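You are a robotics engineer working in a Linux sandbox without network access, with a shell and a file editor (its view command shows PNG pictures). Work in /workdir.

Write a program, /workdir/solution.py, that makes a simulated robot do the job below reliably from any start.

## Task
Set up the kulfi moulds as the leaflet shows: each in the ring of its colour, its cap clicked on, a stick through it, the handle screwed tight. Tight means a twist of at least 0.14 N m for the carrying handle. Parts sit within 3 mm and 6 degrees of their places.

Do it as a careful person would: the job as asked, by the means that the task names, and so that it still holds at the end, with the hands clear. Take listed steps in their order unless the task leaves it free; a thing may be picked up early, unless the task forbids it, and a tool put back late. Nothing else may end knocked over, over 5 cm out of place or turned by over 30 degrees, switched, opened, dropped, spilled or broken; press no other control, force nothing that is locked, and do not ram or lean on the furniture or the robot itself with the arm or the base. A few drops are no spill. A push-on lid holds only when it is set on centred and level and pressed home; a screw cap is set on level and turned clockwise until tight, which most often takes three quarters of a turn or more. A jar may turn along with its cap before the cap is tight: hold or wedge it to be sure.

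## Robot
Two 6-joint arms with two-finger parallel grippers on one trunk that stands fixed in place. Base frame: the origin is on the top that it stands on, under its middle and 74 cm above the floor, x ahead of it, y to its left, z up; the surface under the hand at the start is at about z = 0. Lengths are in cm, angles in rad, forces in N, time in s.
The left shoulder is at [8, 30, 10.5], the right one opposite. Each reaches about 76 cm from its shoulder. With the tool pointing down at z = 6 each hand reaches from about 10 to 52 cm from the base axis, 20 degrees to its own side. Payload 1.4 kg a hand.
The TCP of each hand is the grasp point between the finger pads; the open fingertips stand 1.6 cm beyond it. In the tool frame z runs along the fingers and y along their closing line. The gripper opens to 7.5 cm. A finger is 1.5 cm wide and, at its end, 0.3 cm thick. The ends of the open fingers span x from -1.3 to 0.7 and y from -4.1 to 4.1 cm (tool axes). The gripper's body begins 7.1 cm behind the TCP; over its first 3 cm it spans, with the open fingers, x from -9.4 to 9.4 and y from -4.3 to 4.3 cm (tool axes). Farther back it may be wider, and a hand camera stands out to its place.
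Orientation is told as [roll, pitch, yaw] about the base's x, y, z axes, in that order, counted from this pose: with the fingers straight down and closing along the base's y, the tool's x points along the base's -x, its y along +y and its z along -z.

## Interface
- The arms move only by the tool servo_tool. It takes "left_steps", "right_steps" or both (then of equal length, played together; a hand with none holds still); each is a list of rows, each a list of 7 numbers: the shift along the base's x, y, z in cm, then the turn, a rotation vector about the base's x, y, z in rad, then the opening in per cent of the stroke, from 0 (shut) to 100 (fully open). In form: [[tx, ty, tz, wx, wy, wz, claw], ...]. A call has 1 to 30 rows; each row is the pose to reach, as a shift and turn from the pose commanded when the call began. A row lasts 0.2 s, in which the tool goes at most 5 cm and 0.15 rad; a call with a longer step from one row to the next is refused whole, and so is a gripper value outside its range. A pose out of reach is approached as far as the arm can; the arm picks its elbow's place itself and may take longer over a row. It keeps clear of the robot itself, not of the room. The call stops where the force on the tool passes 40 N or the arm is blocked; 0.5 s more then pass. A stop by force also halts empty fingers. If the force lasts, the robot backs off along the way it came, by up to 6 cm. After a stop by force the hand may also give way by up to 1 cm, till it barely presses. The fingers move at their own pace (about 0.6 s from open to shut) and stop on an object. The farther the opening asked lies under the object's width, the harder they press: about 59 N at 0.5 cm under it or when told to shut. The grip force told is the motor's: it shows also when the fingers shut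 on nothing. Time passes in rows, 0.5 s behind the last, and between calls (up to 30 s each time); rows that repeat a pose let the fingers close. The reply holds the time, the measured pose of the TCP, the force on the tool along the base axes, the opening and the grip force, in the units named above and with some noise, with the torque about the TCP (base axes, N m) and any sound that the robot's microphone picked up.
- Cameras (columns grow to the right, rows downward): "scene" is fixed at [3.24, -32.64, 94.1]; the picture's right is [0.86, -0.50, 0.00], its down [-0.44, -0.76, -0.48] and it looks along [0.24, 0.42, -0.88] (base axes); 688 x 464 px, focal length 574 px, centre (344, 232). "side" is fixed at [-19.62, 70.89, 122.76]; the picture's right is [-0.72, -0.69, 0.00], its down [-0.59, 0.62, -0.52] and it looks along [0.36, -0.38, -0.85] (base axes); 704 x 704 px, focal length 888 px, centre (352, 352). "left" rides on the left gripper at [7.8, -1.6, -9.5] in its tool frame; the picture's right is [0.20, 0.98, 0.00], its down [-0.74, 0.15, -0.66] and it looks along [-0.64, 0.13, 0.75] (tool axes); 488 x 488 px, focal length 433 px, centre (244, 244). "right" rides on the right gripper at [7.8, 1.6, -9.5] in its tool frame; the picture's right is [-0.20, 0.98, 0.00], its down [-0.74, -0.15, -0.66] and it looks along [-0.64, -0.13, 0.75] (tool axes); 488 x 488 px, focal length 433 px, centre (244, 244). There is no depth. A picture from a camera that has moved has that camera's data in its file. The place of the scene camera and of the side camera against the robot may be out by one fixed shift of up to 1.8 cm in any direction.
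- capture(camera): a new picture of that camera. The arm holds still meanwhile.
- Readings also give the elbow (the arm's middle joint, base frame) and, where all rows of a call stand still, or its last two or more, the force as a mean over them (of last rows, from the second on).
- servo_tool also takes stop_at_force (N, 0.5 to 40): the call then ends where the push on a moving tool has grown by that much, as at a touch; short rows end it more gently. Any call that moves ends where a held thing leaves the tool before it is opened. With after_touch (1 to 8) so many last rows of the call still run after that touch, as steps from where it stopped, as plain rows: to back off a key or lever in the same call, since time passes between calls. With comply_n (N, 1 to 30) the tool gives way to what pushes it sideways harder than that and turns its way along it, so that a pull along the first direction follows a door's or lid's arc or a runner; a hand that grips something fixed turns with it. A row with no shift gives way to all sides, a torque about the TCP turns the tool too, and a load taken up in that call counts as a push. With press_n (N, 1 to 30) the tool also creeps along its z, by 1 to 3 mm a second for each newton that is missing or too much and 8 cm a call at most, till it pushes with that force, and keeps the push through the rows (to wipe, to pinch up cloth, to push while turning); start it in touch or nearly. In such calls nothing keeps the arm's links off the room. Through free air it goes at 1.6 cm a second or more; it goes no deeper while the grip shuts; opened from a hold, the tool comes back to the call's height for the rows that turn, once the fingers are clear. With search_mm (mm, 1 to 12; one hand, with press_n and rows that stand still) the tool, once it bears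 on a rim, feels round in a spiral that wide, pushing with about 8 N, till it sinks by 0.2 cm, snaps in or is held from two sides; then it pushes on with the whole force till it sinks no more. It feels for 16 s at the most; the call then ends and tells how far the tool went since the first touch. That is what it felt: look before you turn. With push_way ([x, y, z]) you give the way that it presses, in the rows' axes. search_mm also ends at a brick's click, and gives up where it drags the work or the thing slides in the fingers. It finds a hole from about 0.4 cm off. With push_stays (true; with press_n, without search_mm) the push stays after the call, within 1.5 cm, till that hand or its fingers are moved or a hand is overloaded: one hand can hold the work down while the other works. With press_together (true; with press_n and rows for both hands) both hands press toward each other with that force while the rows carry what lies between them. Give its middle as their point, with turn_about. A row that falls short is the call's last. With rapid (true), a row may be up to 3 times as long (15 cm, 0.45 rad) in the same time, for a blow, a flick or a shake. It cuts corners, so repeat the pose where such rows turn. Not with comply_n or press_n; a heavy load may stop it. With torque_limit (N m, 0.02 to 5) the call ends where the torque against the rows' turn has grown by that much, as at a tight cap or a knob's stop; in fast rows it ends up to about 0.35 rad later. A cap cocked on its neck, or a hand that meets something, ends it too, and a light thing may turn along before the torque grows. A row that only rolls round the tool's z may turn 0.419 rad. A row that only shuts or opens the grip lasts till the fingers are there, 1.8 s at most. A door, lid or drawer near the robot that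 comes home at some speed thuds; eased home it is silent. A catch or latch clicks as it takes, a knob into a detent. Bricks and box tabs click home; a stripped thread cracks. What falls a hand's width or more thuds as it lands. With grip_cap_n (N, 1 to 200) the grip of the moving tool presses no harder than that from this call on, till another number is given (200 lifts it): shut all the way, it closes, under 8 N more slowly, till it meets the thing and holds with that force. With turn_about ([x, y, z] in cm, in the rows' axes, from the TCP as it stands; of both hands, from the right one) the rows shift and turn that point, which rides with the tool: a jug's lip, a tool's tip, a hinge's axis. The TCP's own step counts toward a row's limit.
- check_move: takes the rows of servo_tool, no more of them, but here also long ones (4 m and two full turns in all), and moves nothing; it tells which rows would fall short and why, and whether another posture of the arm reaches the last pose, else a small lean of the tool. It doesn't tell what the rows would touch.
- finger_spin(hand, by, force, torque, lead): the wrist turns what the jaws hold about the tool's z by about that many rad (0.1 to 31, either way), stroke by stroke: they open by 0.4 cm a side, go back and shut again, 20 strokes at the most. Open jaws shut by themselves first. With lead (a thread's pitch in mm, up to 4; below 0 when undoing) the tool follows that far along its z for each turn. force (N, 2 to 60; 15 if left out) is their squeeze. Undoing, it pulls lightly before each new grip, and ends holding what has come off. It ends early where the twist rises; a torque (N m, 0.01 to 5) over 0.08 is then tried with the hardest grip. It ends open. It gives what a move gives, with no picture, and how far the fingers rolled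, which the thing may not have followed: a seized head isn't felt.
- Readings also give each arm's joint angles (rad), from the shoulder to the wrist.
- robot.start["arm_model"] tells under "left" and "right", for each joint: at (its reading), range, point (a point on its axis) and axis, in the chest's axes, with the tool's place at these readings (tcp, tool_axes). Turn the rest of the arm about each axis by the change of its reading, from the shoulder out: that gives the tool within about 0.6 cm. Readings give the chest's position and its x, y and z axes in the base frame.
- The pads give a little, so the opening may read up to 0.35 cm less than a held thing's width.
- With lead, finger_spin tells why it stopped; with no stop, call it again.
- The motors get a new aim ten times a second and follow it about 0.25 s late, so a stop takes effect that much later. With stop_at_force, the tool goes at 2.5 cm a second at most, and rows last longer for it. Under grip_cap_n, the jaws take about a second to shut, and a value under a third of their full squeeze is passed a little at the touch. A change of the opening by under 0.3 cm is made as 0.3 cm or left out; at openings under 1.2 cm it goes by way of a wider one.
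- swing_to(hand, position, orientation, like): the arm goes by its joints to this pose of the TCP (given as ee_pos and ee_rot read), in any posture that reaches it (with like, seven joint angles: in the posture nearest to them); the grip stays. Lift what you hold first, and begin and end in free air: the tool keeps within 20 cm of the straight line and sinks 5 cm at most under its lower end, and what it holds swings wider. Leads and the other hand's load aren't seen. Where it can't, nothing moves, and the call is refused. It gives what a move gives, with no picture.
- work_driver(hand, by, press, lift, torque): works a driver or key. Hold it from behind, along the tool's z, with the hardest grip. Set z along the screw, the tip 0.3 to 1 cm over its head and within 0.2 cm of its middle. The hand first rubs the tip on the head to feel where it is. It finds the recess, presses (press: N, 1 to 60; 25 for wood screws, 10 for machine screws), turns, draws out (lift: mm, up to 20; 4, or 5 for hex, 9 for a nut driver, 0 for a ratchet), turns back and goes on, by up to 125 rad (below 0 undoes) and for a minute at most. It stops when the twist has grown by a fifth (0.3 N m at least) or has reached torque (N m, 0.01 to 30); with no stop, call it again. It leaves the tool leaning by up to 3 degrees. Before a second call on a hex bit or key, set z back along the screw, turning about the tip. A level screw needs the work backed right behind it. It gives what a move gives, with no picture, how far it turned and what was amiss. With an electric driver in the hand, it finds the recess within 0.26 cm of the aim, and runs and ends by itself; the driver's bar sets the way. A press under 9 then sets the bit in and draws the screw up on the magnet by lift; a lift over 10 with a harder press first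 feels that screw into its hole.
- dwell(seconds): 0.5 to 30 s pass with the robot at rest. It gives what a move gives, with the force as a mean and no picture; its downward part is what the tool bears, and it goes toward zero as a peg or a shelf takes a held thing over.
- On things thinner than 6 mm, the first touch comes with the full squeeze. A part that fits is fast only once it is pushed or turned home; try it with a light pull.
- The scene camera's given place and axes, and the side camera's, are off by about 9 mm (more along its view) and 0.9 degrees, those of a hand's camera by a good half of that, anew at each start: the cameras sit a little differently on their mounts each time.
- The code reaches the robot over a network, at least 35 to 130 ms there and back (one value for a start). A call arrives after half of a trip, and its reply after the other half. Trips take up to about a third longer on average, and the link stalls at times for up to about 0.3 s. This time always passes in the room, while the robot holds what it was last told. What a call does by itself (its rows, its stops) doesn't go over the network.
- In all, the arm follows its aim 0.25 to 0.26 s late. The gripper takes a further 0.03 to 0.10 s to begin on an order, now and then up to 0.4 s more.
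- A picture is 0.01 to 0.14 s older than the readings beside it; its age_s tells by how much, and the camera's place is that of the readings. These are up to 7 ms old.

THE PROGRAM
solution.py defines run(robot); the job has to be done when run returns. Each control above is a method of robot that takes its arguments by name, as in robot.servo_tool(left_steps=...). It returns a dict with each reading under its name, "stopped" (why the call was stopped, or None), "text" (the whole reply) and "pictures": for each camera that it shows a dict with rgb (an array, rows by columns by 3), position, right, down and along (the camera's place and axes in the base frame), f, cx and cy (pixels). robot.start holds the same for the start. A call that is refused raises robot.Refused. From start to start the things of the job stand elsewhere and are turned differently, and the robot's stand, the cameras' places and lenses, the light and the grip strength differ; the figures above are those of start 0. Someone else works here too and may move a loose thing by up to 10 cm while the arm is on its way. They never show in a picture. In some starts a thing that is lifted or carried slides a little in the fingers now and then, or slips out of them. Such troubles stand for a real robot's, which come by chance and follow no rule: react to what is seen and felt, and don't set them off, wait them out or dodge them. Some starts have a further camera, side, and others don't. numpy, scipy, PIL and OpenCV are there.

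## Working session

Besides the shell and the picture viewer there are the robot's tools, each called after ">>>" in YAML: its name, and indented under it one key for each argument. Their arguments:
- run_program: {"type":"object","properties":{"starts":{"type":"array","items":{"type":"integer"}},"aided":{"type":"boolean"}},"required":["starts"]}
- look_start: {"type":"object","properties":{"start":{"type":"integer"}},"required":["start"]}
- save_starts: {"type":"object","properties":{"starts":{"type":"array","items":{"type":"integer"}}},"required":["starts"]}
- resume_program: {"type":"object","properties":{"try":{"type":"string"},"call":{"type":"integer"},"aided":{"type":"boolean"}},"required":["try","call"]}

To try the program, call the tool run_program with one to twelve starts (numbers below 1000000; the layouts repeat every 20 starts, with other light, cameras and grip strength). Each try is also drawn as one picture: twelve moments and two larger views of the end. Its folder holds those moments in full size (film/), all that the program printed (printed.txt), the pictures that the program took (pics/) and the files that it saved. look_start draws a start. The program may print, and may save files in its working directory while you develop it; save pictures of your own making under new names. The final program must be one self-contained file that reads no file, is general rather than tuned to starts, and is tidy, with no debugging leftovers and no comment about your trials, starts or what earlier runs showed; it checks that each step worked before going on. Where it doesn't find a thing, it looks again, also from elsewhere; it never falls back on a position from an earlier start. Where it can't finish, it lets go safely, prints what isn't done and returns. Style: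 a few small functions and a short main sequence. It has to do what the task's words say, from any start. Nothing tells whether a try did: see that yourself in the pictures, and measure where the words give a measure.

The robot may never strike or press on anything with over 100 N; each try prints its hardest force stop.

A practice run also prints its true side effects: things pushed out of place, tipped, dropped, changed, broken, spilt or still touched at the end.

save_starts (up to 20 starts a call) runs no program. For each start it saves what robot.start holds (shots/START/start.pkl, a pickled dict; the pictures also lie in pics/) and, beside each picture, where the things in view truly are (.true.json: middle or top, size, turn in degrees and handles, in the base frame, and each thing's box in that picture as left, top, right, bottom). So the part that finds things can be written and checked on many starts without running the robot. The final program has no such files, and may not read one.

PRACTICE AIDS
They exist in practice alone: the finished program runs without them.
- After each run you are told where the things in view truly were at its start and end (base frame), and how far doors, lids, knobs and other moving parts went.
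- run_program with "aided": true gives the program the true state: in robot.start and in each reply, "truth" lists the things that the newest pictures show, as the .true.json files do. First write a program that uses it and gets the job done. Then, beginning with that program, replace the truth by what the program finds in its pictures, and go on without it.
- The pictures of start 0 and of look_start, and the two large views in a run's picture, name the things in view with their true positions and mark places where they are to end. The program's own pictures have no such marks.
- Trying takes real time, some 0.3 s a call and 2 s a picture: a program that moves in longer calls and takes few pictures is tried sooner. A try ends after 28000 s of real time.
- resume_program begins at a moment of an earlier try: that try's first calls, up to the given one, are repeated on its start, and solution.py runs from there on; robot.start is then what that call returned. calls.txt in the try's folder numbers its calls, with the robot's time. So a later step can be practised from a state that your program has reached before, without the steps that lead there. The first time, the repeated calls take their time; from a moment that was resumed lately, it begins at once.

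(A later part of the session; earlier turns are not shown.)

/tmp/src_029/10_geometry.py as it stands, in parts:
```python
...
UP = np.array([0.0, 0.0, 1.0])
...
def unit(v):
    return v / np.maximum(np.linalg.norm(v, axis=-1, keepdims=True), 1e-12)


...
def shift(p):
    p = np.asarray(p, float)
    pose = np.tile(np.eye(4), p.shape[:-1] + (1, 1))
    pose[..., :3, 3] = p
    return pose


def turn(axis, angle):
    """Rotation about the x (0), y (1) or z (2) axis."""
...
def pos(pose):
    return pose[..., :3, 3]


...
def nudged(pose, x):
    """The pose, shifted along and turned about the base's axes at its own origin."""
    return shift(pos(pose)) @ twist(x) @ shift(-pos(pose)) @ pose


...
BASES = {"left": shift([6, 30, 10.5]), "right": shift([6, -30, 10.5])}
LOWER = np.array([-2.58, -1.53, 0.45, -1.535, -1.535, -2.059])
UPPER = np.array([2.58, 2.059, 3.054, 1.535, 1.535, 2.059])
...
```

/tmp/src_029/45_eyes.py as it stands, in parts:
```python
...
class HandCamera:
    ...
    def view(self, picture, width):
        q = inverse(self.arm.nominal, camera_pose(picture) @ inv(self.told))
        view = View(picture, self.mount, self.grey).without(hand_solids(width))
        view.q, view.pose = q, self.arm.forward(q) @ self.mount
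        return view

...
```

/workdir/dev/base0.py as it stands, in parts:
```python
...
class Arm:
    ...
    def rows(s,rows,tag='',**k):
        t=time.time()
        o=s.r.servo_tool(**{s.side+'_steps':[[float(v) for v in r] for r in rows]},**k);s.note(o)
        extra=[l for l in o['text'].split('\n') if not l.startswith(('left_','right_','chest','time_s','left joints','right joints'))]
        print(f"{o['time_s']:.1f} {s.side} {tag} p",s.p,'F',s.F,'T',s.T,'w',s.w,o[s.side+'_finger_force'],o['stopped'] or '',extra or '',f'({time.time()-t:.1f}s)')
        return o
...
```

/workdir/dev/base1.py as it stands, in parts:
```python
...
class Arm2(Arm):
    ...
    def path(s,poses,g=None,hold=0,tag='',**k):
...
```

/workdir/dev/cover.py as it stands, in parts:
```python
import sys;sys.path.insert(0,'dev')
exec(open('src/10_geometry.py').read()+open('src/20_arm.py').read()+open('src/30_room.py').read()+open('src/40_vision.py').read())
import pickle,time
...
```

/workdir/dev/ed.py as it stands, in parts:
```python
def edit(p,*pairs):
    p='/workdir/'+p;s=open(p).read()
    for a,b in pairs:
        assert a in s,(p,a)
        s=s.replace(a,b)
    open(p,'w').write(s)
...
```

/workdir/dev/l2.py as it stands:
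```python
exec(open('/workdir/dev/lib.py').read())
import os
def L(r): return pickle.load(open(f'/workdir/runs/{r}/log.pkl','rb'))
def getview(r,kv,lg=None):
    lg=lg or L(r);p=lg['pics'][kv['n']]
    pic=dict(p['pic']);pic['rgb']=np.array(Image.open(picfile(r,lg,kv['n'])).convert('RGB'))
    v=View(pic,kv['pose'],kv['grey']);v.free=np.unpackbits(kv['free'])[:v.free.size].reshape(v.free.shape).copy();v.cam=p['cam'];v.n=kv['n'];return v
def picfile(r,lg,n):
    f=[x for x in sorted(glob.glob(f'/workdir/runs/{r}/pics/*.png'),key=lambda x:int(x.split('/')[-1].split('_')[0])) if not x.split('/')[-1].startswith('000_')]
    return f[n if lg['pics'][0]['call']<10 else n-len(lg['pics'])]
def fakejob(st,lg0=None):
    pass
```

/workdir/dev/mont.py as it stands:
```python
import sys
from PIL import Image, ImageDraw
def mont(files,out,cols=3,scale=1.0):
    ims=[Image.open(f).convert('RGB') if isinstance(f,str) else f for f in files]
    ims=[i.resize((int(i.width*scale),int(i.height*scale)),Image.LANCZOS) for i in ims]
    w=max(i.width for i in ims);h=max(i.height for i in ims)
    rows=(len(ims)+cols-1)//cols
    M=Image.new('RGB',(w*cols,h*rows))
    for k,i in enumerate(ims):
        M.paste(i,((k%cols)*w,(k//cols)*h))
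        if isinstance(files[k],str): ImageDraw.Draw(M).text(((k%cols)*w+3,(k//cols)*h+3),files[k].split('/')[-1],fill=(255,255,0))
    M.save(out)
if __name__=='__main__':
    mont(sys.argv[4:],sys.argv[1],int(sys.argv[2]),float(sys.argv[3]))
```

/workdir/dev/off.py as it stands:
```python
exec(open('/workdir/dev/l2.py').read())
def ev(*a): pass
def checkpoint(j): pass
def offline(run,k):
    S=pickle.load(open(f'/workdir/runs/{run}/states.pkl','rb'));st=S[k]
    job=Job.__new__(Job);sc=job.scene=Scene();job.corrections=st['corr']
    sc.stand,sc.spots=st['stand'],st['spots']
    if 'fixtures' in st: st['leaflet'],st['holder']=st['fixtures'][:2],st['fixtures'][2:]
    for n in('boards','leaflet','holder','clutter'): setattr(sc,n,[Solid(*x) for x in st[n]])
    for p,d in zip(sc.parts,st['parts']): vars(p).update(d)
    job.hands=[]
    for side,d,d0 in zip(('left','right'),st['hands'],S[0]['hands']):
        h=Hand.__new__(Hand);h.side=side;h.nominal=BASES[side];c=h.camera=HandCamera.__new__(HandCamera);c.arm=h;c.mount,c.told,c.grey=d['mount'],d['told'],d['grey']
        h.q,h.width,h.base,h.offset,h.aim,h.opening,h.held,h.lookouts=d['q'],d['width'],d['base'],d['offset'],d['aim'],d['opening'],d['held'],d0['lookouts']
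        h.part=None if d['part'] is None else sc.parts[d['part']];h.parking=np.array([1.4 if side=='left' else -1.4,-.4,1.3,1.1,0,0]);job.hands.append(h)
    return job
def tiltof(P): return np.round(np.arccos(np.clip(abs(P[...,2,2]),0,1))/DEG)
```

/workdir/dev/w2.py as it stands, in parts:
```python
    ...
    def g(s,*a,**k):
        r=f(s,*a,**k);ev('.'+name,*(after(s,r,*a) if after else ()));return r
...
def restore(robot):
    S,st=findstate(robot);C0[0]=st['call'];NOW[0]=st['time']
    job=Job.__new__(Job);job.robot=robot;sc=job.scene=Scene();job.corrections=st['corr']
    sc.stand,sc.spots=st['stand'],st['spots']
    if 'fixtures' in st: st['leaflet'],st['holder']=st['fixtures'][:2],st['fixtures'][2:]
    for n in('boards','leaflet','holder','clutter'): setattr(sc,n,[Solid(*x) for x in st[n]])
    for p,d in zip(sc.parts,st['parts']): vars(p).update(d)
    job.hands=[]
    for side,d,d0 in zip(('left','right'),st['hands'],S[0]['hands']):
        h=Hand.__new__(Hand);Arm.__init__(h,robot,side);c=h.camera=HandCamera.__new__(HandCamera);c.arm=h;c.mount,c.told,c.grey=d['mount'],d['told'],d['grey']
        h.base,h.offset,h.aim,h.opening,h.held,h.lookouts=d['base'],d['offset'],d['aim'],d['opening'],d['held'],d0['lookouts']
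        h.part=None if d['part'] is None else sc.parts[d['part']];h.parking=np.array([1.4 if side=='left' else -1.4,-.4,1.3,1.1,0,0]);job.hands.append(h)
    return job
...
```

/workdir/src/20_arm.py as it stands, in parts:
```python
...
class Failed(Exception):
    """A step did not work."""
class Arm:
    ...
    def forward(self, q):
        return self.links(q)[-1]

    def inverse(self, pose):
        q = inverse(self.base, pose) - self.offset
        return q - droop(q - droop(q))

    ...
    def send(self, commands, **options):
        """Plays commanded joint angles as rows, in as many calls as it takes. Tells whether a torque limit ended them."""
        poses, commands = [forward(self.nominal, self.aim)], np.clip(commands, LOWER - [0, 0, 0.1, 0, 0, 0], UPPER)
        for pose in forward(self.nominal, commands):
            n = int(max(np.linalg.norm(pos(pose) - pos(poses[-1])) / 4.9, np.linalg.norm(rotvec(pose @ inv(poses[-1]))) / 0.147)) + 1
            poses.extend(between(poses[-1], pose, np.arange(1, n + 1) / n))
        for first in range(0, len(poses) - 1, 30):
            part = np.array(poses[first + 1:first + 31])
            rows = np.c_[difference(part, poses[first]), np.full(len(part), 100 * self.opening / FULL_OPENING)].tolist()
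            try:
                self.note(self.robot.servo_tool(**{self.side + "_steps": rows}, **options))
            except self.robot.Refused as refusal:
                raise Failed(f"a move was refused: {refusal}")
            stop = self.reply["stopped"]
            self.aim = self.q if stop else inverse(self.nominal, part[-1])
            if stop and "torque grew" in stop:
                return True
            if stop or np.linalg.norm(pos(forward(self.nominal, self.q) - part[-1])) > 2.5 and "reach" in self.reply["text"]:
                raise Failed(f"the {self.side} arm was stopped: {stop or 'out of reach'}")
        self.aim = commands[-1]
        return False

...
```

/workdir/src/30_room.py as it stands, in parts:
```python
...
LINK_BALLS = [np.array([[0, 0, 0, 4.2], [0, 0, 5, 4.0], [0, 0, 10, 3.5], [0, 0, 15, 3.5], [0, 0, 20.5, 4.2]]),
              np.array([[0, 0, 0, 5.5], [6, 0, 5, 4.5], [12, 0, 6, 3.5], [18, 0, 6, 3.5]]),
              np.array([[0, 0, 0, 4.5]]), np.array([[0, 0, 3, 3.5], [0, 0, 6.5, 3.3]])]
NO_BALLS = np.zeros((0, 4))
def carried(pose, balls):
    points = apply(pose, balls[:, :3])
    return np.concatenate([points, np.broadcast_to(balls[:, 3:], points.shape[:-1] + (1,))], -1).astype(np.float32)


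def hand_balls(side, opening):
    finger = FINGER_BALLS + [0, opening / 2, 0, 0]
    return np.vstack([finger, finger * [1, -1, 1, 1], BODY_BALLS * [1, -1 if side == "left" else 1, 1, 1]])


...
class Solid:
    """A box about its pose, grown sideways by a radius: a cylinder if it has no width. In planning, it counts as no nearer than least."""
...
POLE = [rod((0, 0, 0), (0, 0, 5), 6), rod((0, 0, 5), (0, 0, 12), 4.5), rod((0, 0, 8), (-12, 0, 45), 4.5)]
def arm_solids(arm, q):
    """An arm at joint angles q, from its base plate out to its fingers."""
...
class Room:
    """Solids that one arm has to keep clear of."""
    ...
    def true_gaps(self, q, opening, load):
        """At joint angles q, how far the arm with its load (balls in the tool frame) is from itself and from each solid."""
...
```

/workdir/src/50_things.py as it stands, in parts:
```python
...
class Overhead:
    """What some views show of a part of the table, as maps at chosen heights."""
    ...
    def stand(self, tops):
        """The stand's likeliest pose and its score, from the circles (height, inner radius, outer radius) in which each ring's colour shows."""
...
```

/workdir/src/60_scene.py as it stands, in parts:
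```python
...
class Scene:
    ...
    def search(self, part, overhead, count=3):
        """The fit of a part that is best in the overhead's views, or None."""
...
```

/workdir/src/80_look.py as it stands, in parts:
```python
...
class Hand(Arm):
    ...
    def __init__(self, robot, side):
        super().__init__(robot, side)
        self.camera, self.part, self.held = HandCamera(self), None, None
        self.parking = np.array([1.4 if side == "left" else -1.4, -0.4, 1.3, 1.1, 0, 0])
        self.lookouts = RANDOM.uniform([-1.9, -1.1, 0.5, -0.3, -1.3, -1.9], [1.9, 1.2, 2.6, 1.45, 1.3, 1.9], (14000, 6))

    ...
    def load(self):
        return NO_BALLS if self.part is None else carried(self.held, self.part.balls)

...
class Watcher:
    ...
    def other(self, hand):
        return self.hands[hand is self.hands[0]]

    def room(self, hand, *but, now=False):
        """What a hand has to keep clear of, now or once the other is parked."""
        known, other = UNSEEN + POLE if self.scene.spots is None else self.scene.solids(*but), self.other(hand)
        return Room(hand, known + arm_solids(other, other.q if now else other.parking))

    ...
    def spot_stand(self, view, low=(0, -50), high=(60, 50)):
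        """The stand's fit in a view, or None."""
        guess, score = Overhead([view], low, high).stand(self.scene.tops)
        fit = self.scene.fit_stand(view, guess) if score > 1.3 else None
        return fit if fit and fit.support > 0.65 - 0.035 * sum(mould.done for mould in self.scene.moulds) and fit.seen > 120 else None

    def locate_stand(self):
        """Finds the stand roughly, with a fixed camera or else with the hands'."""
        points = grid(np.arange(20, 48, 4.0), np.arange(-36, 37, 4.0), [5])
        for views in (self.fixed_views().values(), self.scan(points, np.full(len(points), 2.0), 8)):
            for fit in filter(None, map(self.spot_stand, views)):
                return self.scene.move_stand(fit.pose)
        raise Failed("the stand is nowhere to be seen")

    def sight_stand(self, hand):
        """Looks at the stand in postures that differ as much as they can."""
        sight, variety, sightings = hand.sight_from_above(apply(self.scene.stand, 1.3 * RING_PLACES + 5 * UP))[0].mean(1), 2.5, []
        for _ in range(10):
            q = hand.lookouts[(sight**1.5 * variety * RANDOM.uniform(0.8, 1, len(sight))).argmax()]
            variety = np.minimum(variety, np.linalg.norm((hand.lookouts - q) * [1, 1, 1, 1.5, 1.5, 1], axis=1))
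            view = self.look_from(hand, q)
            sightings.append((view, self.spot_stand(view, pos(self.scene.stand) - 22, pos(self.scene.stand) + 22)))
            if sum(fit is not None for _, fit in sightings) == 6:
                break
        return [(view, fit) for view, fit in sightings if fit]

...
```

```bash
cd /workdir; ls -t dev | head -70 | tr '\n' ' '; cat dev/lib.py | head -30; cat > dev/t_self2.py <<'E'
exec(open('/workdir/dev/l2.py').read())
class A:
    def __init__(s,side,q): s.side,s.q,s.base=side,q,BASES[side]
    def links(s,q): return links(s.base,q)
ALL=pickle.load(open('/tmp/self.pkl','rb'));R=[]
for r,i,side,q,qo,w,why in ALL:
    if r<'025': continue
    a,b=A(side,q),A('right' if side=='left' else 'left',qo);g=Room(a,POLE+arm_solids(b,qo)).true_gaps(q,w,NO_BALLS)
    R.append((float(g[0]),float(g[1:4].min()),float(g[4:].min()),int(g[4:].argmin()),r,i,side,why,q,pos(links(a.base,q)[-1])))
for col,name in((0,'own'),(1,'pole'),(2,'other')):
    print(name);seen=set();n=0
    for x in sorted(R,key=lambda x:x[col]):
        key=(x[4],x[5]//15)
        if key in seen: continue
        seen.add(key);print(' ',round(x[col],1),x[3:8],x[8],x[9]);n+=1
        if n>15: break
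E
python3 dev/t_self2.py
```

```text
t_43.py t_white.py t_aim.py t_cal58.py qs.py t_self.py t_st3.py t_st2.py w5.py t_stick.py w3.py t_hem2.py t_hem.py t_np3.py t_jam.py t_blk2.py t_watch.py t_blk.py t_np2.py t_np.py xq.py t_mem.py off.py w2.py t_handle.py t_seat.py l2.py t_x.py t_route.py t_plan.py t_put.py t_stand2.py t_stand.py slack3.py slack2.py slack.py calls.py cover2.py w4.py zoom.py h6.py top.py h5.py h4.py ed.py ev.sh vm.py w1.py lib.py r1.py p1.py g4.py g3.py g2.py g1.py h3.py h2.py h1.py s1.py col3.py d2.py d1.py col2.py col1.py cal.pkl k1.py f6.py f5.py f4.py c9b.py import glob,pickle,sys,time,json
sys.path.insert(0,'/workdir/dev')
for f in sorted(glob.glob('/workdir/src/[1-8]*.py')): exec(compile(open(f).read(),f,'exec'),globals())
from PIL import Image
from mont import mont
np.set_printoptions(precision=2,suppress=True,linewidth=170)
STARTS=(0,1,3,5,7,9,12,14)
def log(r): return pickle.load(open(f'/workdir/runs/{r}/log.pkl','rb'))
def calls(r): return pickle.load(open(f'/workdir/runs/{r}/calls.pkl','rb'))
def start(s): return pickle.load(open(f'/workdir/shots/{s}/start.pkl','rb'))
def readpose(rd,side):
    p=shift(rd[side+'_ee_pos']);p[:3,:3]=Rotation.from_euler('xyz',rd[side+'_ee_rot']).as_matrix();return p@turn(1,np.pi)
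def draw(v,items,k=2,crop=None,mask=False,size=None):
    im=v.rgb.copy()
    if mask: im[v.free<.5]=im[v.free<.5]//2+np.array([0,0,60],np.uint8)
    im=cv2.resize(im,None,fx=k,fy=k,interpolation=cv2.INTER_CUBIC);U=[]
    for it in items:
        shape,pose=it[:2];col=it[2] if len(it)>2 else (255,0,0)
        u=(v.pixels(apply(pose,shape.outline(pos(inv(pose)@v.pose))[0]))+.5)*k-.5;U.append(u)
        for p in u:
            if abs(p).max()<5000: cv2.circle(im,tuple(np.round(p).astype(int).tolist()),1 if k>1.5 else 0,col,-1)
    im=Image.fromarray(im)
    if crop is not None:
        u=U[0];c=(u.max(0)+u.min(0))/2;r=np.ptp(u,axis=0).max()/2*crop;im=im.crop((c[0]-r,c[1]-r,c[0]+r,c[1]+r))
    if size: im=im.resize((size,size),Image.LANCZOS)
    return im
def label(im,t):
    from PIL import ImageDraw
    ImageDraw.Draw(im).text((3,3),t,fill=(255,255,0));return im
def alltruth(s):
own
  -6.4 (3, '028_start33', 450, 'right', None) [-1.93 -0.52  1.54  3.07  0.    3.12] [  9.76 -20.41  33.83]
  -6.4 (3, '028_start33', 449, 'right', None) [-1.94 -0.52  1.54  3.07 -0.02  3.11] [  9.58 -20.35  33.81]
  0.1 (3, '029_start26', 741, 'right', None) [ 0.76 -0.11  2.4   1.1  -0.1  -0.45] [ 16.95 -24.69   3.03]
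  0.2 (3, '028_start27', 176, 'left', None) [ 0.14 -0.92  2.39  1.29  0.27 -0.48] [15.51 33.85 11.12]
  0.3 (3, '027_start28', 219, 'left', None) [ 0.28 -0.72  2.48  1.2   0.13 -0.63] [16.5  32.57  7.27]
  0.5 (3, '031_start48', 212, 'left', None) [ 0.29 -0.72  2.47  1.2   0.12 -0.61] [16.61 32.64  7.39]
  0.5 (3, '029_start26', 732, 'right', None) [0.28 0.14 2.28 1.18 0.14 0.04] [ 16.81 -24.34   2.81]
  0.6 (3, '031_start56', 202, 'left', None) [-0.25 -0.79  2.48  1.15  0.29 -0.59] [18.08 29.41  8.02]
  0.7 (3, '031_start57', 185, 'left', None) [-0.18 -0.77  2.48  1.21  0.11 -0.48] [16.06 28.03  7.64]
  0.7 (3, '029_start40', 335, 'left', None) [-1.25 -0.28  2.48  0.87 -0.12  0.6 ] [11.54 14.73  1.92]
  0.8 (3, '028_start32', 253, 'left', None) [-0.14 -0.7   2.47  1.2   0.12 -0.46] [16.38 28.55  7.24]
  0.8 (3, '031_start56', 542, 'left', None) [-1.21 -0.14  2.38  0.84  0.03  0.  ] [12.98 12.99  1.9 ]
  0.8 (3, '028_start27', 270, 'left', None) [ 0.3  -0.79  2.47  1.23  0.19 -0.52] [15.35 33.88  8.03]
  0.9 (3, '029_start27', 162, 'left', None) [ 0.3  -0.79  2.47  1.23  0.19 -0.53] [15.44 33.85  8.13]
  0.9 (3, '029_start45', 184, 'left', None) [-0.69 -0.73  2.49  1.14  0.34 -0.87] [17.3  23.81  7.35]
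  0.9 (3, '028_start27', 269, 'left', None) [ 0.3  -0.79  2.47  1.23  0.19 -0.53] [15.39 33.79  8.07]
pole
  0.2 (0, '029_start33', 463, 'left', None) [-1.25  0.17  2.12  0.76 -0.2  -1.73] [ 8.82 -2.51  2.31]
  0.3 (3, '031_start48', 407, 'left', None) [-1.41  0.6   1.39  1.25 -0.25 -1.24] [ 4.16 -8.96  5.57]
  0.3 (3, '029_start49', 415, 'left', None) [-1.48  0.29  1.75  1.11  0.3  -1.6 ] [ 9.87 -3.88  5.52]
  0.5 (3, '029_start49', 420, 'left', None) [-1.48  0.33  1.81  1.01  0.29 -1.6 ] [ 9.71 -4.05  2.64]
  0.9 (3, '029_start22', 278, 'right', None) [ 1.37 -0.1   2.11  0.6   0.02  0.04] [11.85  1.97  8.65]
  1.3 (3, '029_start33', 301, 'left', None) [-1.38 -0.24  2.44  0.52  0.23 -0.47] [12.54  5.36  3.05]
  1.3 (3, '028_start33', 289, 'left', None) [-1.38 -0.24  2.44  0.53  0.24 -0.48] [12.57  5.48  3.09]
  1.4 (3, '029_start22', 602, 'right', None) [1.39 0.14 2.14 0.25 0.05 0.06] [11.84  8.05  3.18]
  1.4 (3, '029_start40', 494, 'left', None) [-1.29  0.09  2.14  0.81 -0.06  0.03] [12.19  5.12  2.15]
  1.4 (3, '029_start33', 465, 'left', None) [-1.24  0.09  1.98  0.99 -0.2  -1.73] [ 8.99 -2.08  7.55]
  1.4 (3, '029_start33', 299, 'left', None) [-1.37 -0.28  2.35  0.65  0.21 -0.46] [12.55  5.47  5.82]
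  1.6 (2, '028_start31', 340, 'left', None) [-1.52  0.53  1.54  1.    0.11 -1.34] [  5.7  -10.53   2.42]
  1.8 (2, '031_start51', 314, 'left', None) [-1.52  0.53  1.53  1.01  0.11 -1.34] [  5.73 -10.58   2.56]
  1.9 (3, '027_start0', 399, 'left', None) [-1.46  0.35  1.87  0.45 -0.27  0.34] [  7.57 -11.47   2.14]
  2.0 (3, '029_start26', 191, 'right', None) [ 1.24 -0.09  2.4   0.28  0.18 -0.27] [14.33 -0.24  2.14]
  2.0 (3, '029_start22', 599, 'right', None) [1.39 0.13 2.11 0.31 0.04 0.06] [11.92  7.8   3.96]
other
  -2.1 (8, '031_start41', 531, 'right', None) [ 0.6   0.11  1.48  1.24 -0.43  1.08] [ 36.63 -13.05  18.57]
  -1.8 (8, '029_start22', 706, 'right', None) [ 1.02  0.44  1.28  0.63 -0.22  0.34] [35.52 13.51 16.88]
  -1.7 (8, '029_start22', 701, 'right', None) [ 1.    0.59  1.06  0.69 -0.21  0.3 ] [38.1  15.7  16.83]
  -1.7 (8, '028_start31', 752, 'left', None) [-0.46 -0.71  2.06  1.32  0.13 -0.25] [19.57 24.47 18.48]
  -1.6 (8, '029_start22', 687, 'right', None) [ 1.    0.55  1.07  0.7  -0.19  0.3 ] [37.58 15.56 18.43]
  -1.6 (8, '028_start31', 747, 'left', None) [-0.42 -0.66  2.1   1.22  0.13 -0.22] [21.64 24.26 17.14]
  -1.4 (8, '028_start31', 679, 'left', None) [-0.2  -0.36  1.93  1.02  0.01 -0.02] [31.4  24.86 18.31]
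  -1.3 (8, '028_start31', 791, 'left', None) [-0.87 -0.62  2.02  1.25  0.24 -0.48] [18.85 17.82 18.99]
  -1.3 (8, '029_start22', 1057, 'right', None) [ 0.84  0.61  0.98  1.01  0.14 -0.11] [38.15  8.8  15.1 ]
  -1.1 (8, '028_start31', 659, 'left', None) [-0.2  -0.32  1.92  0.96  0.01 -0.02] [33.21 24.47 18.18]
  -1.1 (8, '028_start31', 660, 'left', None) [-0.2  -0.32  1.92  0.96  0.01 -0.02] [33.26 24.53 18.1 ]
  -1.1 (8, '029_start22', 894, 'right', None) [ 0.7   0.25  2.3  -1.32  0.52  0.19] [37.69  8.19 22.52]
  -1.1 (8, '031_start51', 674, 'left', None) [-0.51 -0.79  2.13  1.25  0.18 -0.29] [19.57 24.38 17.91]
  -1.1 (8, '029_start40', 761, 'left', None) [-0.27 -0.62  2.1   1.12  0.03 -0.15] [24.55 24.75 17.48]
  -1.1 (8, '031_start43', 666, 'right', None) [ 1.05  0.19  1.66  0.59  0.03 -0.07] [27.9   8.69 14.39]
  -1.1 (8, '031_start51', 726, 'left', None) [-0.8  -0.5   2.08  1.09  0.25 -0.39] [22.39 16.51 16.38]
```

```bash
cd /workdir; cat > dev/t_self3.py <<'E'
exec(open('/workdir/dev/l2.py').read())
import re
def P_(o,s):
    P=shift(o[s+'_ee_pos']);P[:3,:3]=Rotation.from_euler('xyz',o[s+'_ee_rot']).as_matrix();return P@turn(1,np.pi)
class A:
    def __init__(s,side,q): s.side,s.q,s.base=side,q,BASES[side]
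    def links(s,q): return links(s.base,q)
ALL=pickle.load(open('/tmp/self.pkl','rb'))
for r,i,side,q,qo,w,why in ALL:
    if not why or r<'025': continue
    lg=L(r);n,k,o=lg['calls'][i-1];prev=[c for c in lg['calls'][:i-1] if side+'_ee_pos' in c[2]][-1][2]
    t=[l for l in o['text'].split('\n') if 'reach' in l][0];row=int(re.search(r'row (\d+)',t).group(1));rows=np.array(k[side+'_steps'])
    P=nudged(P_(prev,side),rows[row-1,:6]);qq=inverse(BASES[side],P);a=A(side,qq)
    fr=a.links(qq);hand=carried(fr[-1],hand_balls(side,w));arm=np.concatenate([carried(f,b) for f,b in zip(fr,LINK_BALLS)],-2)
    apart=np.linalg.norm(hand[:,None,:3]-arm[None,:8,:3],axis=-1)-hand[:,None,3]-arm[None,:8,3]
    print(r,i,side,t[t.index('('):],len(rows),'\n   ',q,qq,'apart',round(apart.min(),1),np.unravel_index(apart.argmin(),apart.shape),'cam',pos(fr[-1]@shift([8.4,0,-10.3]))-pos(a.base),'elbow',pos(fr[1])-pos(a.base),'tool',pos(P)-pos(a.base),'wrist',pos(fr[3])-pos(a.base),'w',w)
E
python3 dev/t_self3.py
```

```text
027_start0 487 left (row 4: the arm would meet the robot's body; short by 0.5 cm and 0.017 rad) 4 
    [-0.06 -0.53  2.44  0.53  0.01 -0.1 ] [-0.06 -0.53  2.45  0.63  0.01 -0.11] apart 3.4 (np.int64(39), np.int64(0)) cam [10.79 -1.97  1.56] elbow [-11.37   0.71  22.75] tool [23.53 -1.78 -2.25] wrist [17.82 -1.11 13.96] w 4.99
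027_start28 751 left (row 3: the arm would meet the robot's body; short by 0.6 cm and 0.017 rad) 4 
    [-0.07 -0.46  2.39  0.57  0.02 -0.09] [-0.07 -0.46  2.39  0.64  0.01 -0.09] apart 4.4 (np.int64(39), np.int64(0)) cam [11.9  -1.87  2.23] elbow [-9.69  0.69 23.66] tool [24.52 -1.91 -1.93] wrist [19.27 -1.36 14.45] w 4.93
029_start26 740 right (row 4: the arm would meet the robot's body; short by 0.4 cm and 0.0 rad) 6 
    [ 0.76 -0.17  2.4   1.1  -0.1  -0.46] [ 0.75 -0.16  2.43  1.07 -0.12 -0.44] apart 0.4 (np.int64(39), np.int64(1)) cam [ 8.96 -0.03  4.46] elbow [-1.65 -1.53 26.06] tool [11.32  5.37 -7.45] wrist [13.91 12.95  7.77] w 7.5
029_start40 457 left (row 3: the arm would meet the robot's body; short by 1.1 cm and 0.0 rad) 5 
    [-1.32 -0.67  2.69  0.41  0.02 -0.15] [-1.31 -0.63  2.72  0.36  0.02 -0.17] apart 3.4 (np.int64(39), np.int64(0)) cam [ 0.5  -9.88 -4.32] elbow [-3.44 13.13 21.32] tool [  5.29 -21.98  -6.98] wrist [  3.9  -14.87   8.62] w 4.98
031_start43 617 right (row 20: the arm would meet the other arm; short by 1.1 cm and 0.017 rad) 22 
    [ 1.36  0.51  0.93  1.14 -0.39  0.54] [ 1.38  0.55  0.93  1.14 -0.39  0.57] apart 11.0 (np.int64(36), np.int64(7)) cam [ 3.21 38.36 11.56] elbow [ 2.94 15.55 22.49] tool [13.02 46.74  8.35] wrist [ 8.05 42.63 24.3 ] w 0.51
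031_start43 764 right (row 14: the arm would meet the other arm; short by 1.6 cm and 0.017 rad) 16 
    [ 1.36  0.48  0.96  1.13 -0.38  0.5 ] [ 1.39  0.53  0.96  1.1  -0.39  0.56] apart 11.2 (np.int64(36), np.int64(7)) cam [ 3.03 38.4  11.51] elbow [ 2.77 15.14 22.75] tool [12.74 46.95  8.49] wrist [ 7.78 42.49 24.34] w 0.48
031_start48 454 left (row 3: the arm would meet the robot's body; short by 1.2 cm and 0.017 rad) 5 
    [-1.33 -0.69  2.69  0.5   0.25 -0.39] [-1.33 -0.65  2.73  0.44  0.27 -0.39] apart 4.0 (np.int64(39), np.int64(0)) cam [-0.62 -9.73 -4.6 ] elbow [-3.4  13.63 20.96] tool [  7.81 -19.61  -7.43] wrist [  3.54 -14.18   8.32] w 4.93
031_start57 208 left (row 1: the arm would meet the robot's body; short by 0.4 cm and 0.017 rad) 4 
    [ 2.02 -0.06  2.37  1.3  -0.42 -0.92] [ 2.02 -0.04  2.38  1.26 -0.39 -0.9 ] apart 1.8 (np.int64(9), np.int64(0)) cam [ 5.51 15.47  8.76] elbow [-0.42  0.87 26.38] tool [ 3.84 14.01 -4.34] wrist [-8.51 17.6   7.08] w 7.49
031_start57 210 left (row 3: the arm would meet the robot's body; short by 0.5 cm and 0.0 rad) 9 
    [ 2.02 -0.06  2.37  1.29 -0.42 -0.92] [ 2.02 -0.05  2.38  1.27 -0.41 -0.9 ] apart 1.6 (np.int64(9), np.int64(0)) cam [ 5.61 15.35  9.16] elbow [-0.28  0.58 26.37] tool [ 4.22 13.82 -3.97] wrist [-8.41 17.27  7.18] w 7.49
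031_start57 215 left (row 2: the arm would meet the robot's body; short by 0.9 cm and 0.017 rad) 4 
    [ 1.93 -0.15  2.38  1.26 -0.34 -1.  ] [ 1.94 -0.13  2.41  1.22 -0.38 -1.  ] apart 1.7 (np.int64(9), np.int64(0)) cam [ 7.43 15.05  8.48] elbow [ 0.54 -1.39 26.17] tool [ 4.8  14.07 -4.51] wrist [-6.67 17.25  7.91] w 7.49
031_start57 217 left (row 3: the arm would meet the robot's body; short by 0.7 cm and 0.0 rad) 9 
    [ 1.93 -0.16  2.38  1.25 -0.35 -0.99] [ 1.92 -0.17  2.39  1.22 -0.33 -1.  ] apart 1.7 (np.int64(9), np.int64(0)) cam [ 7.68 14.61  8.44] elbow [ 0.81 -2.23 26.04] tool [ 4.24 14.12 -4.39] wrist [-6.32 17.36  8.79] w 7.49
```

```bash
cd /workdir; cat > dev/t_self2.py <<'E'
exec(open('/workdir/dev/l2.py').read())
ALL=pickle.load(open('/tmp/self.pkl','rb'));R=[]
for r,i,side,q,qo,w,why in ALL:
    if r<'020': continue
    fr=links(BASES[side],q);hand=carried(fr[-1],hand_balls(side,w));p=hand[:,:3]-pos(BASES[side])
    d=np.linalg.norm(p-np.outer(p[:,2].clip(-10.5,0),UP),axis=1)-hand[:,3]
    R.append((float(d.min()),int(d.argmin()),r,i,side,why,q,p[d.argmin()]))
seen=set();n=0
for x in sorted(R,key=lambda x:x[0]):
    key=(x[2],x[3]//15,x[5])
    if key in seen: continue
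    seen.add(key);print(' ',round(x[0],1),x[1:6],x[6],x[7]);n+=1
    if n>32: break
E
python3 dev/t_self2.py
```

```text
  6.0 (39, '031_start56', 202, 'left', None) [-0.25 -0.79  2.48  1.15  0.29 -0.59] [ 1.97 -7.05  3.49]
  6.1 (39, '028_start27', 176, 'left', None) [ 0.14 -0.92  2.39  1.29  0.27 -0.48] [ 1.39 -5.33  6.04]
  6.2 (39, '028_start27', 270, 'left', None) [ 0.3  -0.79  2.47  1.23  0.19 -0.52] [ 3.51 -5.72  4.83]
  6.3 (39, '031_start57', 184, 'left', None) [-0.17 -0.78  2.48  1.21  0.11 -0.46] [ 0.36 -6.69  5.08]
  6.3 (39, '028_start27', 269, 'left', None) [ 0.3  -0.79  2.47  1.23  0.19 -0.53] [ 3.6  -5.81  4.91]
  6.3 (39, '028_start32', 253, 'left', None) [-0.14 -0.7   2.47  1.2   0.12 -0.46] [ 1.23 -6.66  5.03]
  6.4 (39, '029_start27', 162, 'left', None) [ 0.3  -0.79  2.47  1.23  0.19 -0.53] [ 3.69 -5.8   4.94]
  6.5 (9, '027_start28', 219, 'left', None) [ 0.28 -0.72  2.48  1.2   0.13 -0.63] [5.6  5.67 2.46]
  6.6 (39, '031_start52', 230, 'left', None) [-0.15 -0.7   2.46  1.2   0.12 -0.47] [ 1.24 -6.83  5.23]
  6.7 (9, '031_start48', 212, 'left', None) [ 0.29 -0.72  2.47  1.2   0.12 -0.61] [5.71 5.81 2.55]
  6.8 (39, '029_start27', 524, 'right', None) [ 0.62 -0.42  2.57  0.95  0.16  0.38] [-0.69  8.43  2.64]
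  6.8 (39, '029_start27', 525, 'right', None) [ 0.62 -0.42  2.57  0.95  0.16  0.38] [-0.64  8.44  2.65]
  6.9 (39, '031_start43', 426, 'right', None) [ 0.49 -0.36  2.57  0.97  0.3   0.32] [0.07 8.25 3.54]
  7.0 (39, '029_start26', 743, 'right', None) [ 0.75 -0.12  2.41  1.09 -0.1  -0.46] [7.81 0.84 4.52]
  7.0 (39, '029_start26', 740, 'right', "the robot's body") [ 0.76 -0.17  2.4   1.1  -0.1  -0.46] [7.59 0.66 4.99]
  7.0 (39, '029_start40', 335, 'left', None) [-1.25 -0.28  2.48  0.87 -0.12  0.6 ] [ 7.13 -5.67  0.63]
  7.1 (39, '031_start43', 170, 'left', None) [ 0.03 -0.66  2.45  1.    0.2  -0.45] [ 6.29 -5.59  3.7 ]
  7.1 (9, '029_start45', 184, 'left', None) [-0.69 -0.73  2.49  1.14  0.34 -0.87] [ 8.5  -1.11  2.54]
  7.2 (39, '028_start27', 115, 'left', None) [ 0.27 -0.49  2.35  1.02  0.11 -0.21] [ 7.44 -1.78  5.22]
  7.2 (39, '029_start49', 660, 'left', None) [-0.38 -0.76  2.31  1.05  0.1  -0.16] [ 3.34 -4.65  7.3 ]
  7.2 (39, '029_start49', 659, 'left', None) [-0.38 -0.75  2.31  1.05  0.1  -0.16] [ 3.37 -4.65  7.31]
  7.2 (39, '029_start27', 203, 'left', None) [-0.78 -0.91  2.35  1.05  0.42 -0.45] [ 1.35 -6.9   6.1 ]
  7.4 (39, '028_start31', 234, 'left', None) [ 0.66 -0.76  2.44  1.2   0.16 -0.56] [ 6.77 -3.72  5.52]
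  7.4 (39, '031_start56', 542, 'left', None) [-1.21 -0.14  2.38  0.84  0.03  0.  ] [ 1.92 -9.27  1.1 ]
  7.4 (39, '029_start26', 439, 'right', None) [ 0.11 -0.36  2.56  0.99  0.17  0.43] [3.65 8.23 3.16]
  7.5 (39, '027_start28', 401, 'right', None) [ 1.41 -0.53  2.56  0.79  0.38 -0.75] [ 5.89  7.6  -1.16]
  7.6 (39, '031_start51', 214, 'left', None) [ 0.66 -0.73  2.43  1.21  0.16 -0.56] [ 6.93 -3.74  5.64]
  7.6 (39, '031_start43', 140, 'left', None) [ 0.47 -0.67  2.45  1.    0.24 -0.52] [ 8.76 -2.39  3.5 ]
  7.7 (39, '027_start28', 405, 'right', None) [ 1.4  -0.54  2.45  0.93  0.38 -0.76] [6.   7.52 1.74]
  7.7 (9, '031_start57', 208, 'left', "the robot's body") [ 2.02 -0.06  2.37  1.3  -0.42 -0.92] [-0.24  9.36  1.49]
  7.7 (39, '029_start49', 145, 'left', None) [ 0.54 -0.49  2.38  0.86  0.06 -0.13] [8.9  1.81 3.76]
  7.7 (9, '031_start57', 210, 'left', "the robot's body") [ 2.02 -0.06  2.37  1.29 -0.42 -0.92] [-0.24  9.43  1.43]
  7.8 (39, '029_start22', 204, 'left', None) [-0.19 -0.53  2.36  1.08  0.08 -0.34] [ 4.75 -6.37  5.84]
```

```bash
cd /workdir; cat dev/t_aim.py; cat dev/t_stick.py | head -30; for r in 031_start41 031_start46; do grep -a -E 'MOVE|FAILED|##|inspect|straighten|turn |Error' runs/$r/events.txt | grep -v snap | sed 's/\[ */[/g; s/  */ /g' | cut -c1-170 | tail -22; done
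```

```text
import sys;A=sys.argv[1:];sys.argv=['x']
exec(open('/workdir/dev/t_stick.py').read())
run=A[0];lg=L(run);job=offline(run,0);sc=job.scene
for n in range(int(A[1]),int(A[2])+1):
    vs=views_of(job,run,lg,[n])
    if not vs: continue
    v=vs[0];out=[]
    for it in range(3):
        guess,score=Overhead([v],pos(sc.stand)-22,pos(sc.stand)+22).stand(sc.tops)
        f=sc.fit_stand(v,guess);out.append((round(float(score),2),(pos(guess)-pos(sc.stand))[:2].round(1).tolist(),round(float(f.support),2)))
        a,b=(unit(pos(p)+5*UP-pos(v.pose)) for p in(guess,sc.stand))
        v.pose=nudged(v.pose,[0,0,0,*np.cross(a,b)])
    print(n,out,difference(v.pose,views_of(job,run,lg,[n])[0].pose)[3:]*57)
exec(open('/workdir/dev/off.py').read())
def Q(o,s):
    P=shift(o[s+'_ee_pos']);P[:3,:3]=Rotation.from_euler('xyz',o[s+'_ee_rot']).as_matrix();return inverse(BASES[s],P@turn(1,np.pi))
def views_of(job,run,lg,ns):
    out=[]
    for n in ns:
        p=lg['pics'][n]
        if p['cam'] not in('left','right'): continue
        for h in job.hands: h.q=Q(p['read'],h.side);h.width=p['read'][h.side+'_grip_width']
        pic=dict(p['pic']);pic['rgb']=np.array(Image.open(picfile(run,lg,n)).convert('RGB'))
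        out.append(job.look(job.hands[p['cam']=='right'],pic))
    return out
if __name__=='__main__' and len(sys.argv)>1:
    run,k=sys.argv[1],int(sys.argv[2]);job=offline(run,k);lg=L(run);sc=job.scene;views=views_of(job,run,lg,range(int(sys.argv[3]),int(sys.argv[4])+1))
    for s in sc.sticks:
        if not s.done: s.pose=None
    for s in [s for s in sc.sticks if not s.done]:
        t=time.time();f=sc.search(s,job.overhead(views));print(f and (round(f.merit,2),round(f.support,2),f.seen,placed(s,f.pose).middle,f.pose[:3,2]),round(time.time()-t,1))
        s.pose=f and f.pose
    print([(x['centre'],x['tilt']) for x in lg['pics'][int(sys.argv[4])]['truth'] if 'stick' in x['name'] and x['tilt']>20])
    o=job.overhead([sc.bare(v) for v in views]) if hasattr(sc,'bare') else None
    if o: m=o.map('thin wood',1.0);Image.fromarray((255*m[...,0]/(m[...,1]+.08)).astype(np.uint8)).resize((m.shape[1]*5,m.shape[0]*5)).save('/workdir/v/m.png')
c748 p151 t1243 inspect yellow cap 0.65 0.81 [-0.09 -0.01 0.03]
c748 p151 t1243 inspect green cap 0.75 0.77 [0. 0.04 -0.07]
c748 p151 t1243 MOVE 23 call 748 handle left 4.4 False 0.0
c816 p164 t1402 turn 65 False [0.1 0.03 0.1 ]
c823 p164 t1422 turn 190 False [0.2 0.01 0.06]
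c829 p164 t1439 ## stopped in row 28 (left hand): the torque grew by the amount asked; the commanded pose is now the measured one ['stopped in row 28 (left hand): the tor
c829 p164 t1439 turn 315 True [0.04 -0.11 -0.03]
c833 p164 t1448 ## None ["left hand out of reach, approached as far as the arm can: row 1 (row 1: the arm can't take that pose from this posture; short by 0.9 cm and 0.01
c833 p164 t1448 FAILED the left arm was stopped: out of reach
c834 p164 t1448 ## None ["left hand out of reach, approached as far as the arm can: row 1 (row 1: the arm can't take that pose from this posture; short by 3.0 cm and 0.01
c835 p164 t1449 FAILED a straight move leaves the arm's reach
c876 p182 t1546 FAILED no way to take the handle home
c876 p182 t1546 FAILED no way to take the handle home
c876 p182 t1546 FAILED no way to take the handle home
c876 p182 t1546 FAILED no way to take the handle home
c876 p182 t1546 FAILED no way to take the handle home
c876 p182 t1546 FAILED no way to take the handle home
c876 p182 t1546 FAILED no way to take the handle home
c876 p182 t1546 FAILED not every handle could be put in its place
 return self.send(commands, **options)
 if NOW[0]-T0[0]>BUDGET[0] or FAILS[0]>BUDGET[1]: raise RuntimeError('dev budget')
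RuntimeError: dev budget
c89 p34 t234 MOVE 0 call 89 pink mould left 0.6 False 0.1
c120 p38 t280 MOVE 1 call 120 blue mould left 0.6 False 0.1
c148 p42 t315 MOVE 2 call 148 green mould left 0.8 False 0.1
c177 p46 t356 MOVE 3 call 177 white mould left 6.5 False 0.1
c214 p51 t411 MOVE 4 call 214 orange mould left 5.8 [16. 7.47 1.13] 1.3
c229 p54 t443 MOVE 5 call 229 orange mould right 5.1 False 0.1
c279 p60 t515 MOVE 6 call 279 yellow mould left 6.9 [30. 45.47 2.03] 1.6
c298 p63 t560 MOVE 7 call 298 yellow mould left 2.9 False 0.0
c308 p66 t578 FAILED the yellow mould can't be put there as it is held
c309 p66 t580 FAILED the yellow mould can't be put there as it is held
c310 p66 t581 FAILED the yellow mould can't be put there as it is held
c325 p67 t604 MOVE 8 call 325 yellow mould left 6.0 False 0.0
c374 p77 t693 inspect pink mould 0.67 0.99 [0. -0.03 -0.08]
c374 p77 t693 inspect blue mould 0.64 0.85 [0. 0.02 -0.12]
c374 p77 t693 inspect orange mould 0.59 0.83 [-0.59 -1.34 -0.4 ]
c374 p77 t693 inspect white mould 0.64 0.84 [0.12 -0.69 0.14]
c374 p77 t693 inspect yellow mould 0.63 0.98 [0.14 0.06 0.02]
c374 p77 t693 inspect green mould 0.67 0.99 [0.15 -0.03 -0.31]
c376 p78 t702 FAILED the orange mould isn't where it was
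 leaning, rounds = self.inspect(parts + [cap for cap in scene.caps if cap.done and cap not in parts]), rounds + 1
 File "solution.py", line 1914, in inspect
ValueError: matmul: Input operand 1 does not have enough dimensions (has 0, gufunc core with signature (n?,k),(k,m?)->(n?,m?) requires 1)
```

```bash
cd /workdir; for r in runs/029_start* runs/030* runs/031_start*; do echo -n "$(basename $r): "; grep -a -E ' turn [0-9]|wrench' $r/events.txt | sed 's/\[ */[/g; s/  */ /g' | cut -d' ' -f4- | grep -a -E 'True|wrench' | tr '\n' '|'; grep -a -c ' turn [0-9]' $r/events.txt; done; grep -a -E 'inspect' runs/031_start{44,48,51,56}/events.txt | grep -a handle
```

```text
029_start22: 0
029_start24: 0
029_start26: turn 62 True [0.16, -0.06, -0.06]|5
029_start27: 0
029_start33: turn 53 True [-0.02, -0.07, -0.06]|turn 182 True [-0.01, -0.08, -0.06]|turn 194 True [-0.03, 0.01, -0.04]|wrench False [0.0, 0.08, 0.02]|4
029_start40: turn 29 True [-0.12, -0.08, -0.03]|turn 31 True [0.0, -0.01, -0.06]|wrench False [-0.02, -0.05, 0.07]|2
029_start45: 0
029_start49: turn 3 True [-0.19, -0.12, -0.05]|turn 21 True [-0.12, 0.11, -0.05]|wrench False [0.02, -0.04, 0.03]|2
029_start55: 0
030_start49: 0
031_start41: turn 315 True [0.04 -0.11 -0.03]|3
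031_start43: 0
031_start44: turn 197 True [0.05 -0.03 -0.05]|turn 1460 True [-0.02 0.08 -0.18]|turn 1462 True [-0.11 -0.23 -0.28]|wrench [0.03 -0.12 -0.33]|14
031_start46: 0
031_start48: turn 1463 True [0.03 -0.02 -0.3 ]|turn 1470 True [-0.02 0.03 -0.29]|wrench [0.02 0.11 -0.15]|17
031_start51: turn 55 True [-0.06 -0.05 -0.07]|turn 166 True [-0.02 0.09 -0.11]|turn 517 True [-0.17 -0.29 -0.03]|turn 1198 True [-0.2 -0.22 -0.01]|turn 1218 True [-0.1 0.02 -0.03]|wrench [0.02 -0.07 0.07]|15
031_start52: 0
031_start56: turn 49 True [0.01 -0.17 -0.07]|turn 717 True [0.14 0.03 -0.05]|turn 1435 True [-0.16 0.07 -0.27]|turn 1445 True [-0.07 -0.23 -0.31]|wrench [0.07 -0.15 -0.28]|14
031_start57: 0
031_start58: 0
runs/031_start44/events.txt:c1066 p193 t1983 inspect handle 0.54 0.83 [-0.16  0.04  0.07]
runs/031_start48/events.txt:c990 p192 t1830 inspect handle 0.55 0.79 [-0.06  0.2   0.  ]
runs/031_start51/events.txt:c936 p176 t1717 inspect handle 0.61 0.89 [0.2  0.05 0.06]
runs/031_start56/events.txt:c967 p176 t1907 inspect handle 0.62 0.76 [ 0.08 -0.21 -0.01]
```

```bash
cd /workdir; cp -r src /tmp/src_031; cat runs/0{29,30,31}*/events.txt | grep -a -o -E "\(row [0-9]+: [^;]*;" | sed 's/row [0-9]*: //' | sort | uniq -c
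cat > /tmp/e1.py <<'E'
import sys;sys.path.insert(0,'/workdir/dev')
from ed import *
edit('src/20_arm.py',
("np.clip(commands, LOWER - [0, 0, 0.1, 0, 0, 0], UPPER)","np.clip(commands, LOWER + 0.015 - [0, 0, 0.1, 0, 0, 0], UPPER - 0.015)"),
('''            stop = self.reply["stopped"]
            self.aim = self.q if stop else inverse(self.nominal, part[-1])
            if stop and "torque grew" in stop:
                return True
            if stop or np.linalg.norm(pos(forward(self.nominal, self.q) - part[-1])) > 2.5 and "reach" in self.reply["text"]:
                raise Failed(f"the {self.side} arm was stopped: {stop or 'out of reach'}")
''','''            stop = self.reply["stopped"]
            if stop or "out of reach" in self.reply["text"]:
                self.aim, twisted = self.q, "torque grew" in (stop or "")
                if twisted or not stop and np.linalg.norm(pos(forward(self.nominal, self.q) - poses[-1])) < 2.5:
                    return twisted
                raise Failed(f"the {self.side} arm was stopped: {stop or 'out of reach'}")
            self.aim = inverse(self.nominal, part[-1])
'''))
edit('src/80_look.py',
("-1.4, -0.4, 1.3, 1.1, 0, 0])","-1.4, 0.05, 0.95, 1.4, 0, 0])"),
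("        return Room(hand, known + arm_solids(other, other.q if now else other.parking))",
 "        column = Solid(hand.base @ shift(-3 * UP), (0, 0, 7.5), 7.3, least=0.2)     # the controller shies from it\n        return Room(hand, known + [column] + arm_solids(other, other.q if now else other.parking))"),
('''            sightings.append((view, self.spot_stand(view, pos(self.scene.stand) - 22, pos(self.scene.stand) + 22)))
''','''            sightings.append((view, self.spot_stand_askew(view)))
'''),
('''    def locate_stand(self):''','''    def spot_stand_askew(self, view):
        """The stand's fit in a view from an uncalibrated hand, which is turned toward the stand's known place if need be."""
        low, high = pos(self.scene.stand) - 22, pos(self.scene.stand) + 22
        for _ in range(3):
            fit = self.spot_stand(view, low, high)
            if fit:
                return fit
            ways = (unit(pos(stand - view.pose) + 5 * UP) for stand in (Overhead([view], low, high).stand(self.scene.tops)[0], self.scene.stand))
            view.pose = nudged(view.pose, [0, 0, 0, *np.cross(*ways)])
        return None

    def locate_stand(self):'''))
E
python3 /tmp/e1.py; sed -i 's/-1.4,-.4,1.3,1.1,0,0/-1.4,.05,.95,1.4,0,0/' dev/off.py dev/w2.py; python3 - <<'E'
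exec(open('/workdir/dev/lib.py').read())
for q in ([1.4,-.4,1.3,1.1,0,0],[1.4,.05,.95,1.4,0,0]):
    f=links(BASES['left'],np.array(q));print([pos(x) for x in f],carried(f[-1],hand_balls('left',7.5))[:,2].min())
E
```

```text
      7 (joint 4 at its end (1 is at the shoulder);
      2 (the arm can't take that pose from this posture;
      2 (the arm would meet the other arm;
      7 (the arm would meet the robot's body;
[array([ 6.34, 31.97, 10.5 ]), array([ 4.59, 21.84, 34.82]), array([ 7.22, 37.08, 54.75]), array([ 8.36, 43.71, 51.67]), array([10.62, 56.8 , 40.74])] 37.39271
[array([ 6.34, 31.97, 10.5 ]), array([ 6.56, 33.27, 36.87]), array([ 9.52, 50.39, 55.15]), array([10.37, 55.32, 49.7 ]), array([11.72, 63.19, 34.46])] 33.266605
```

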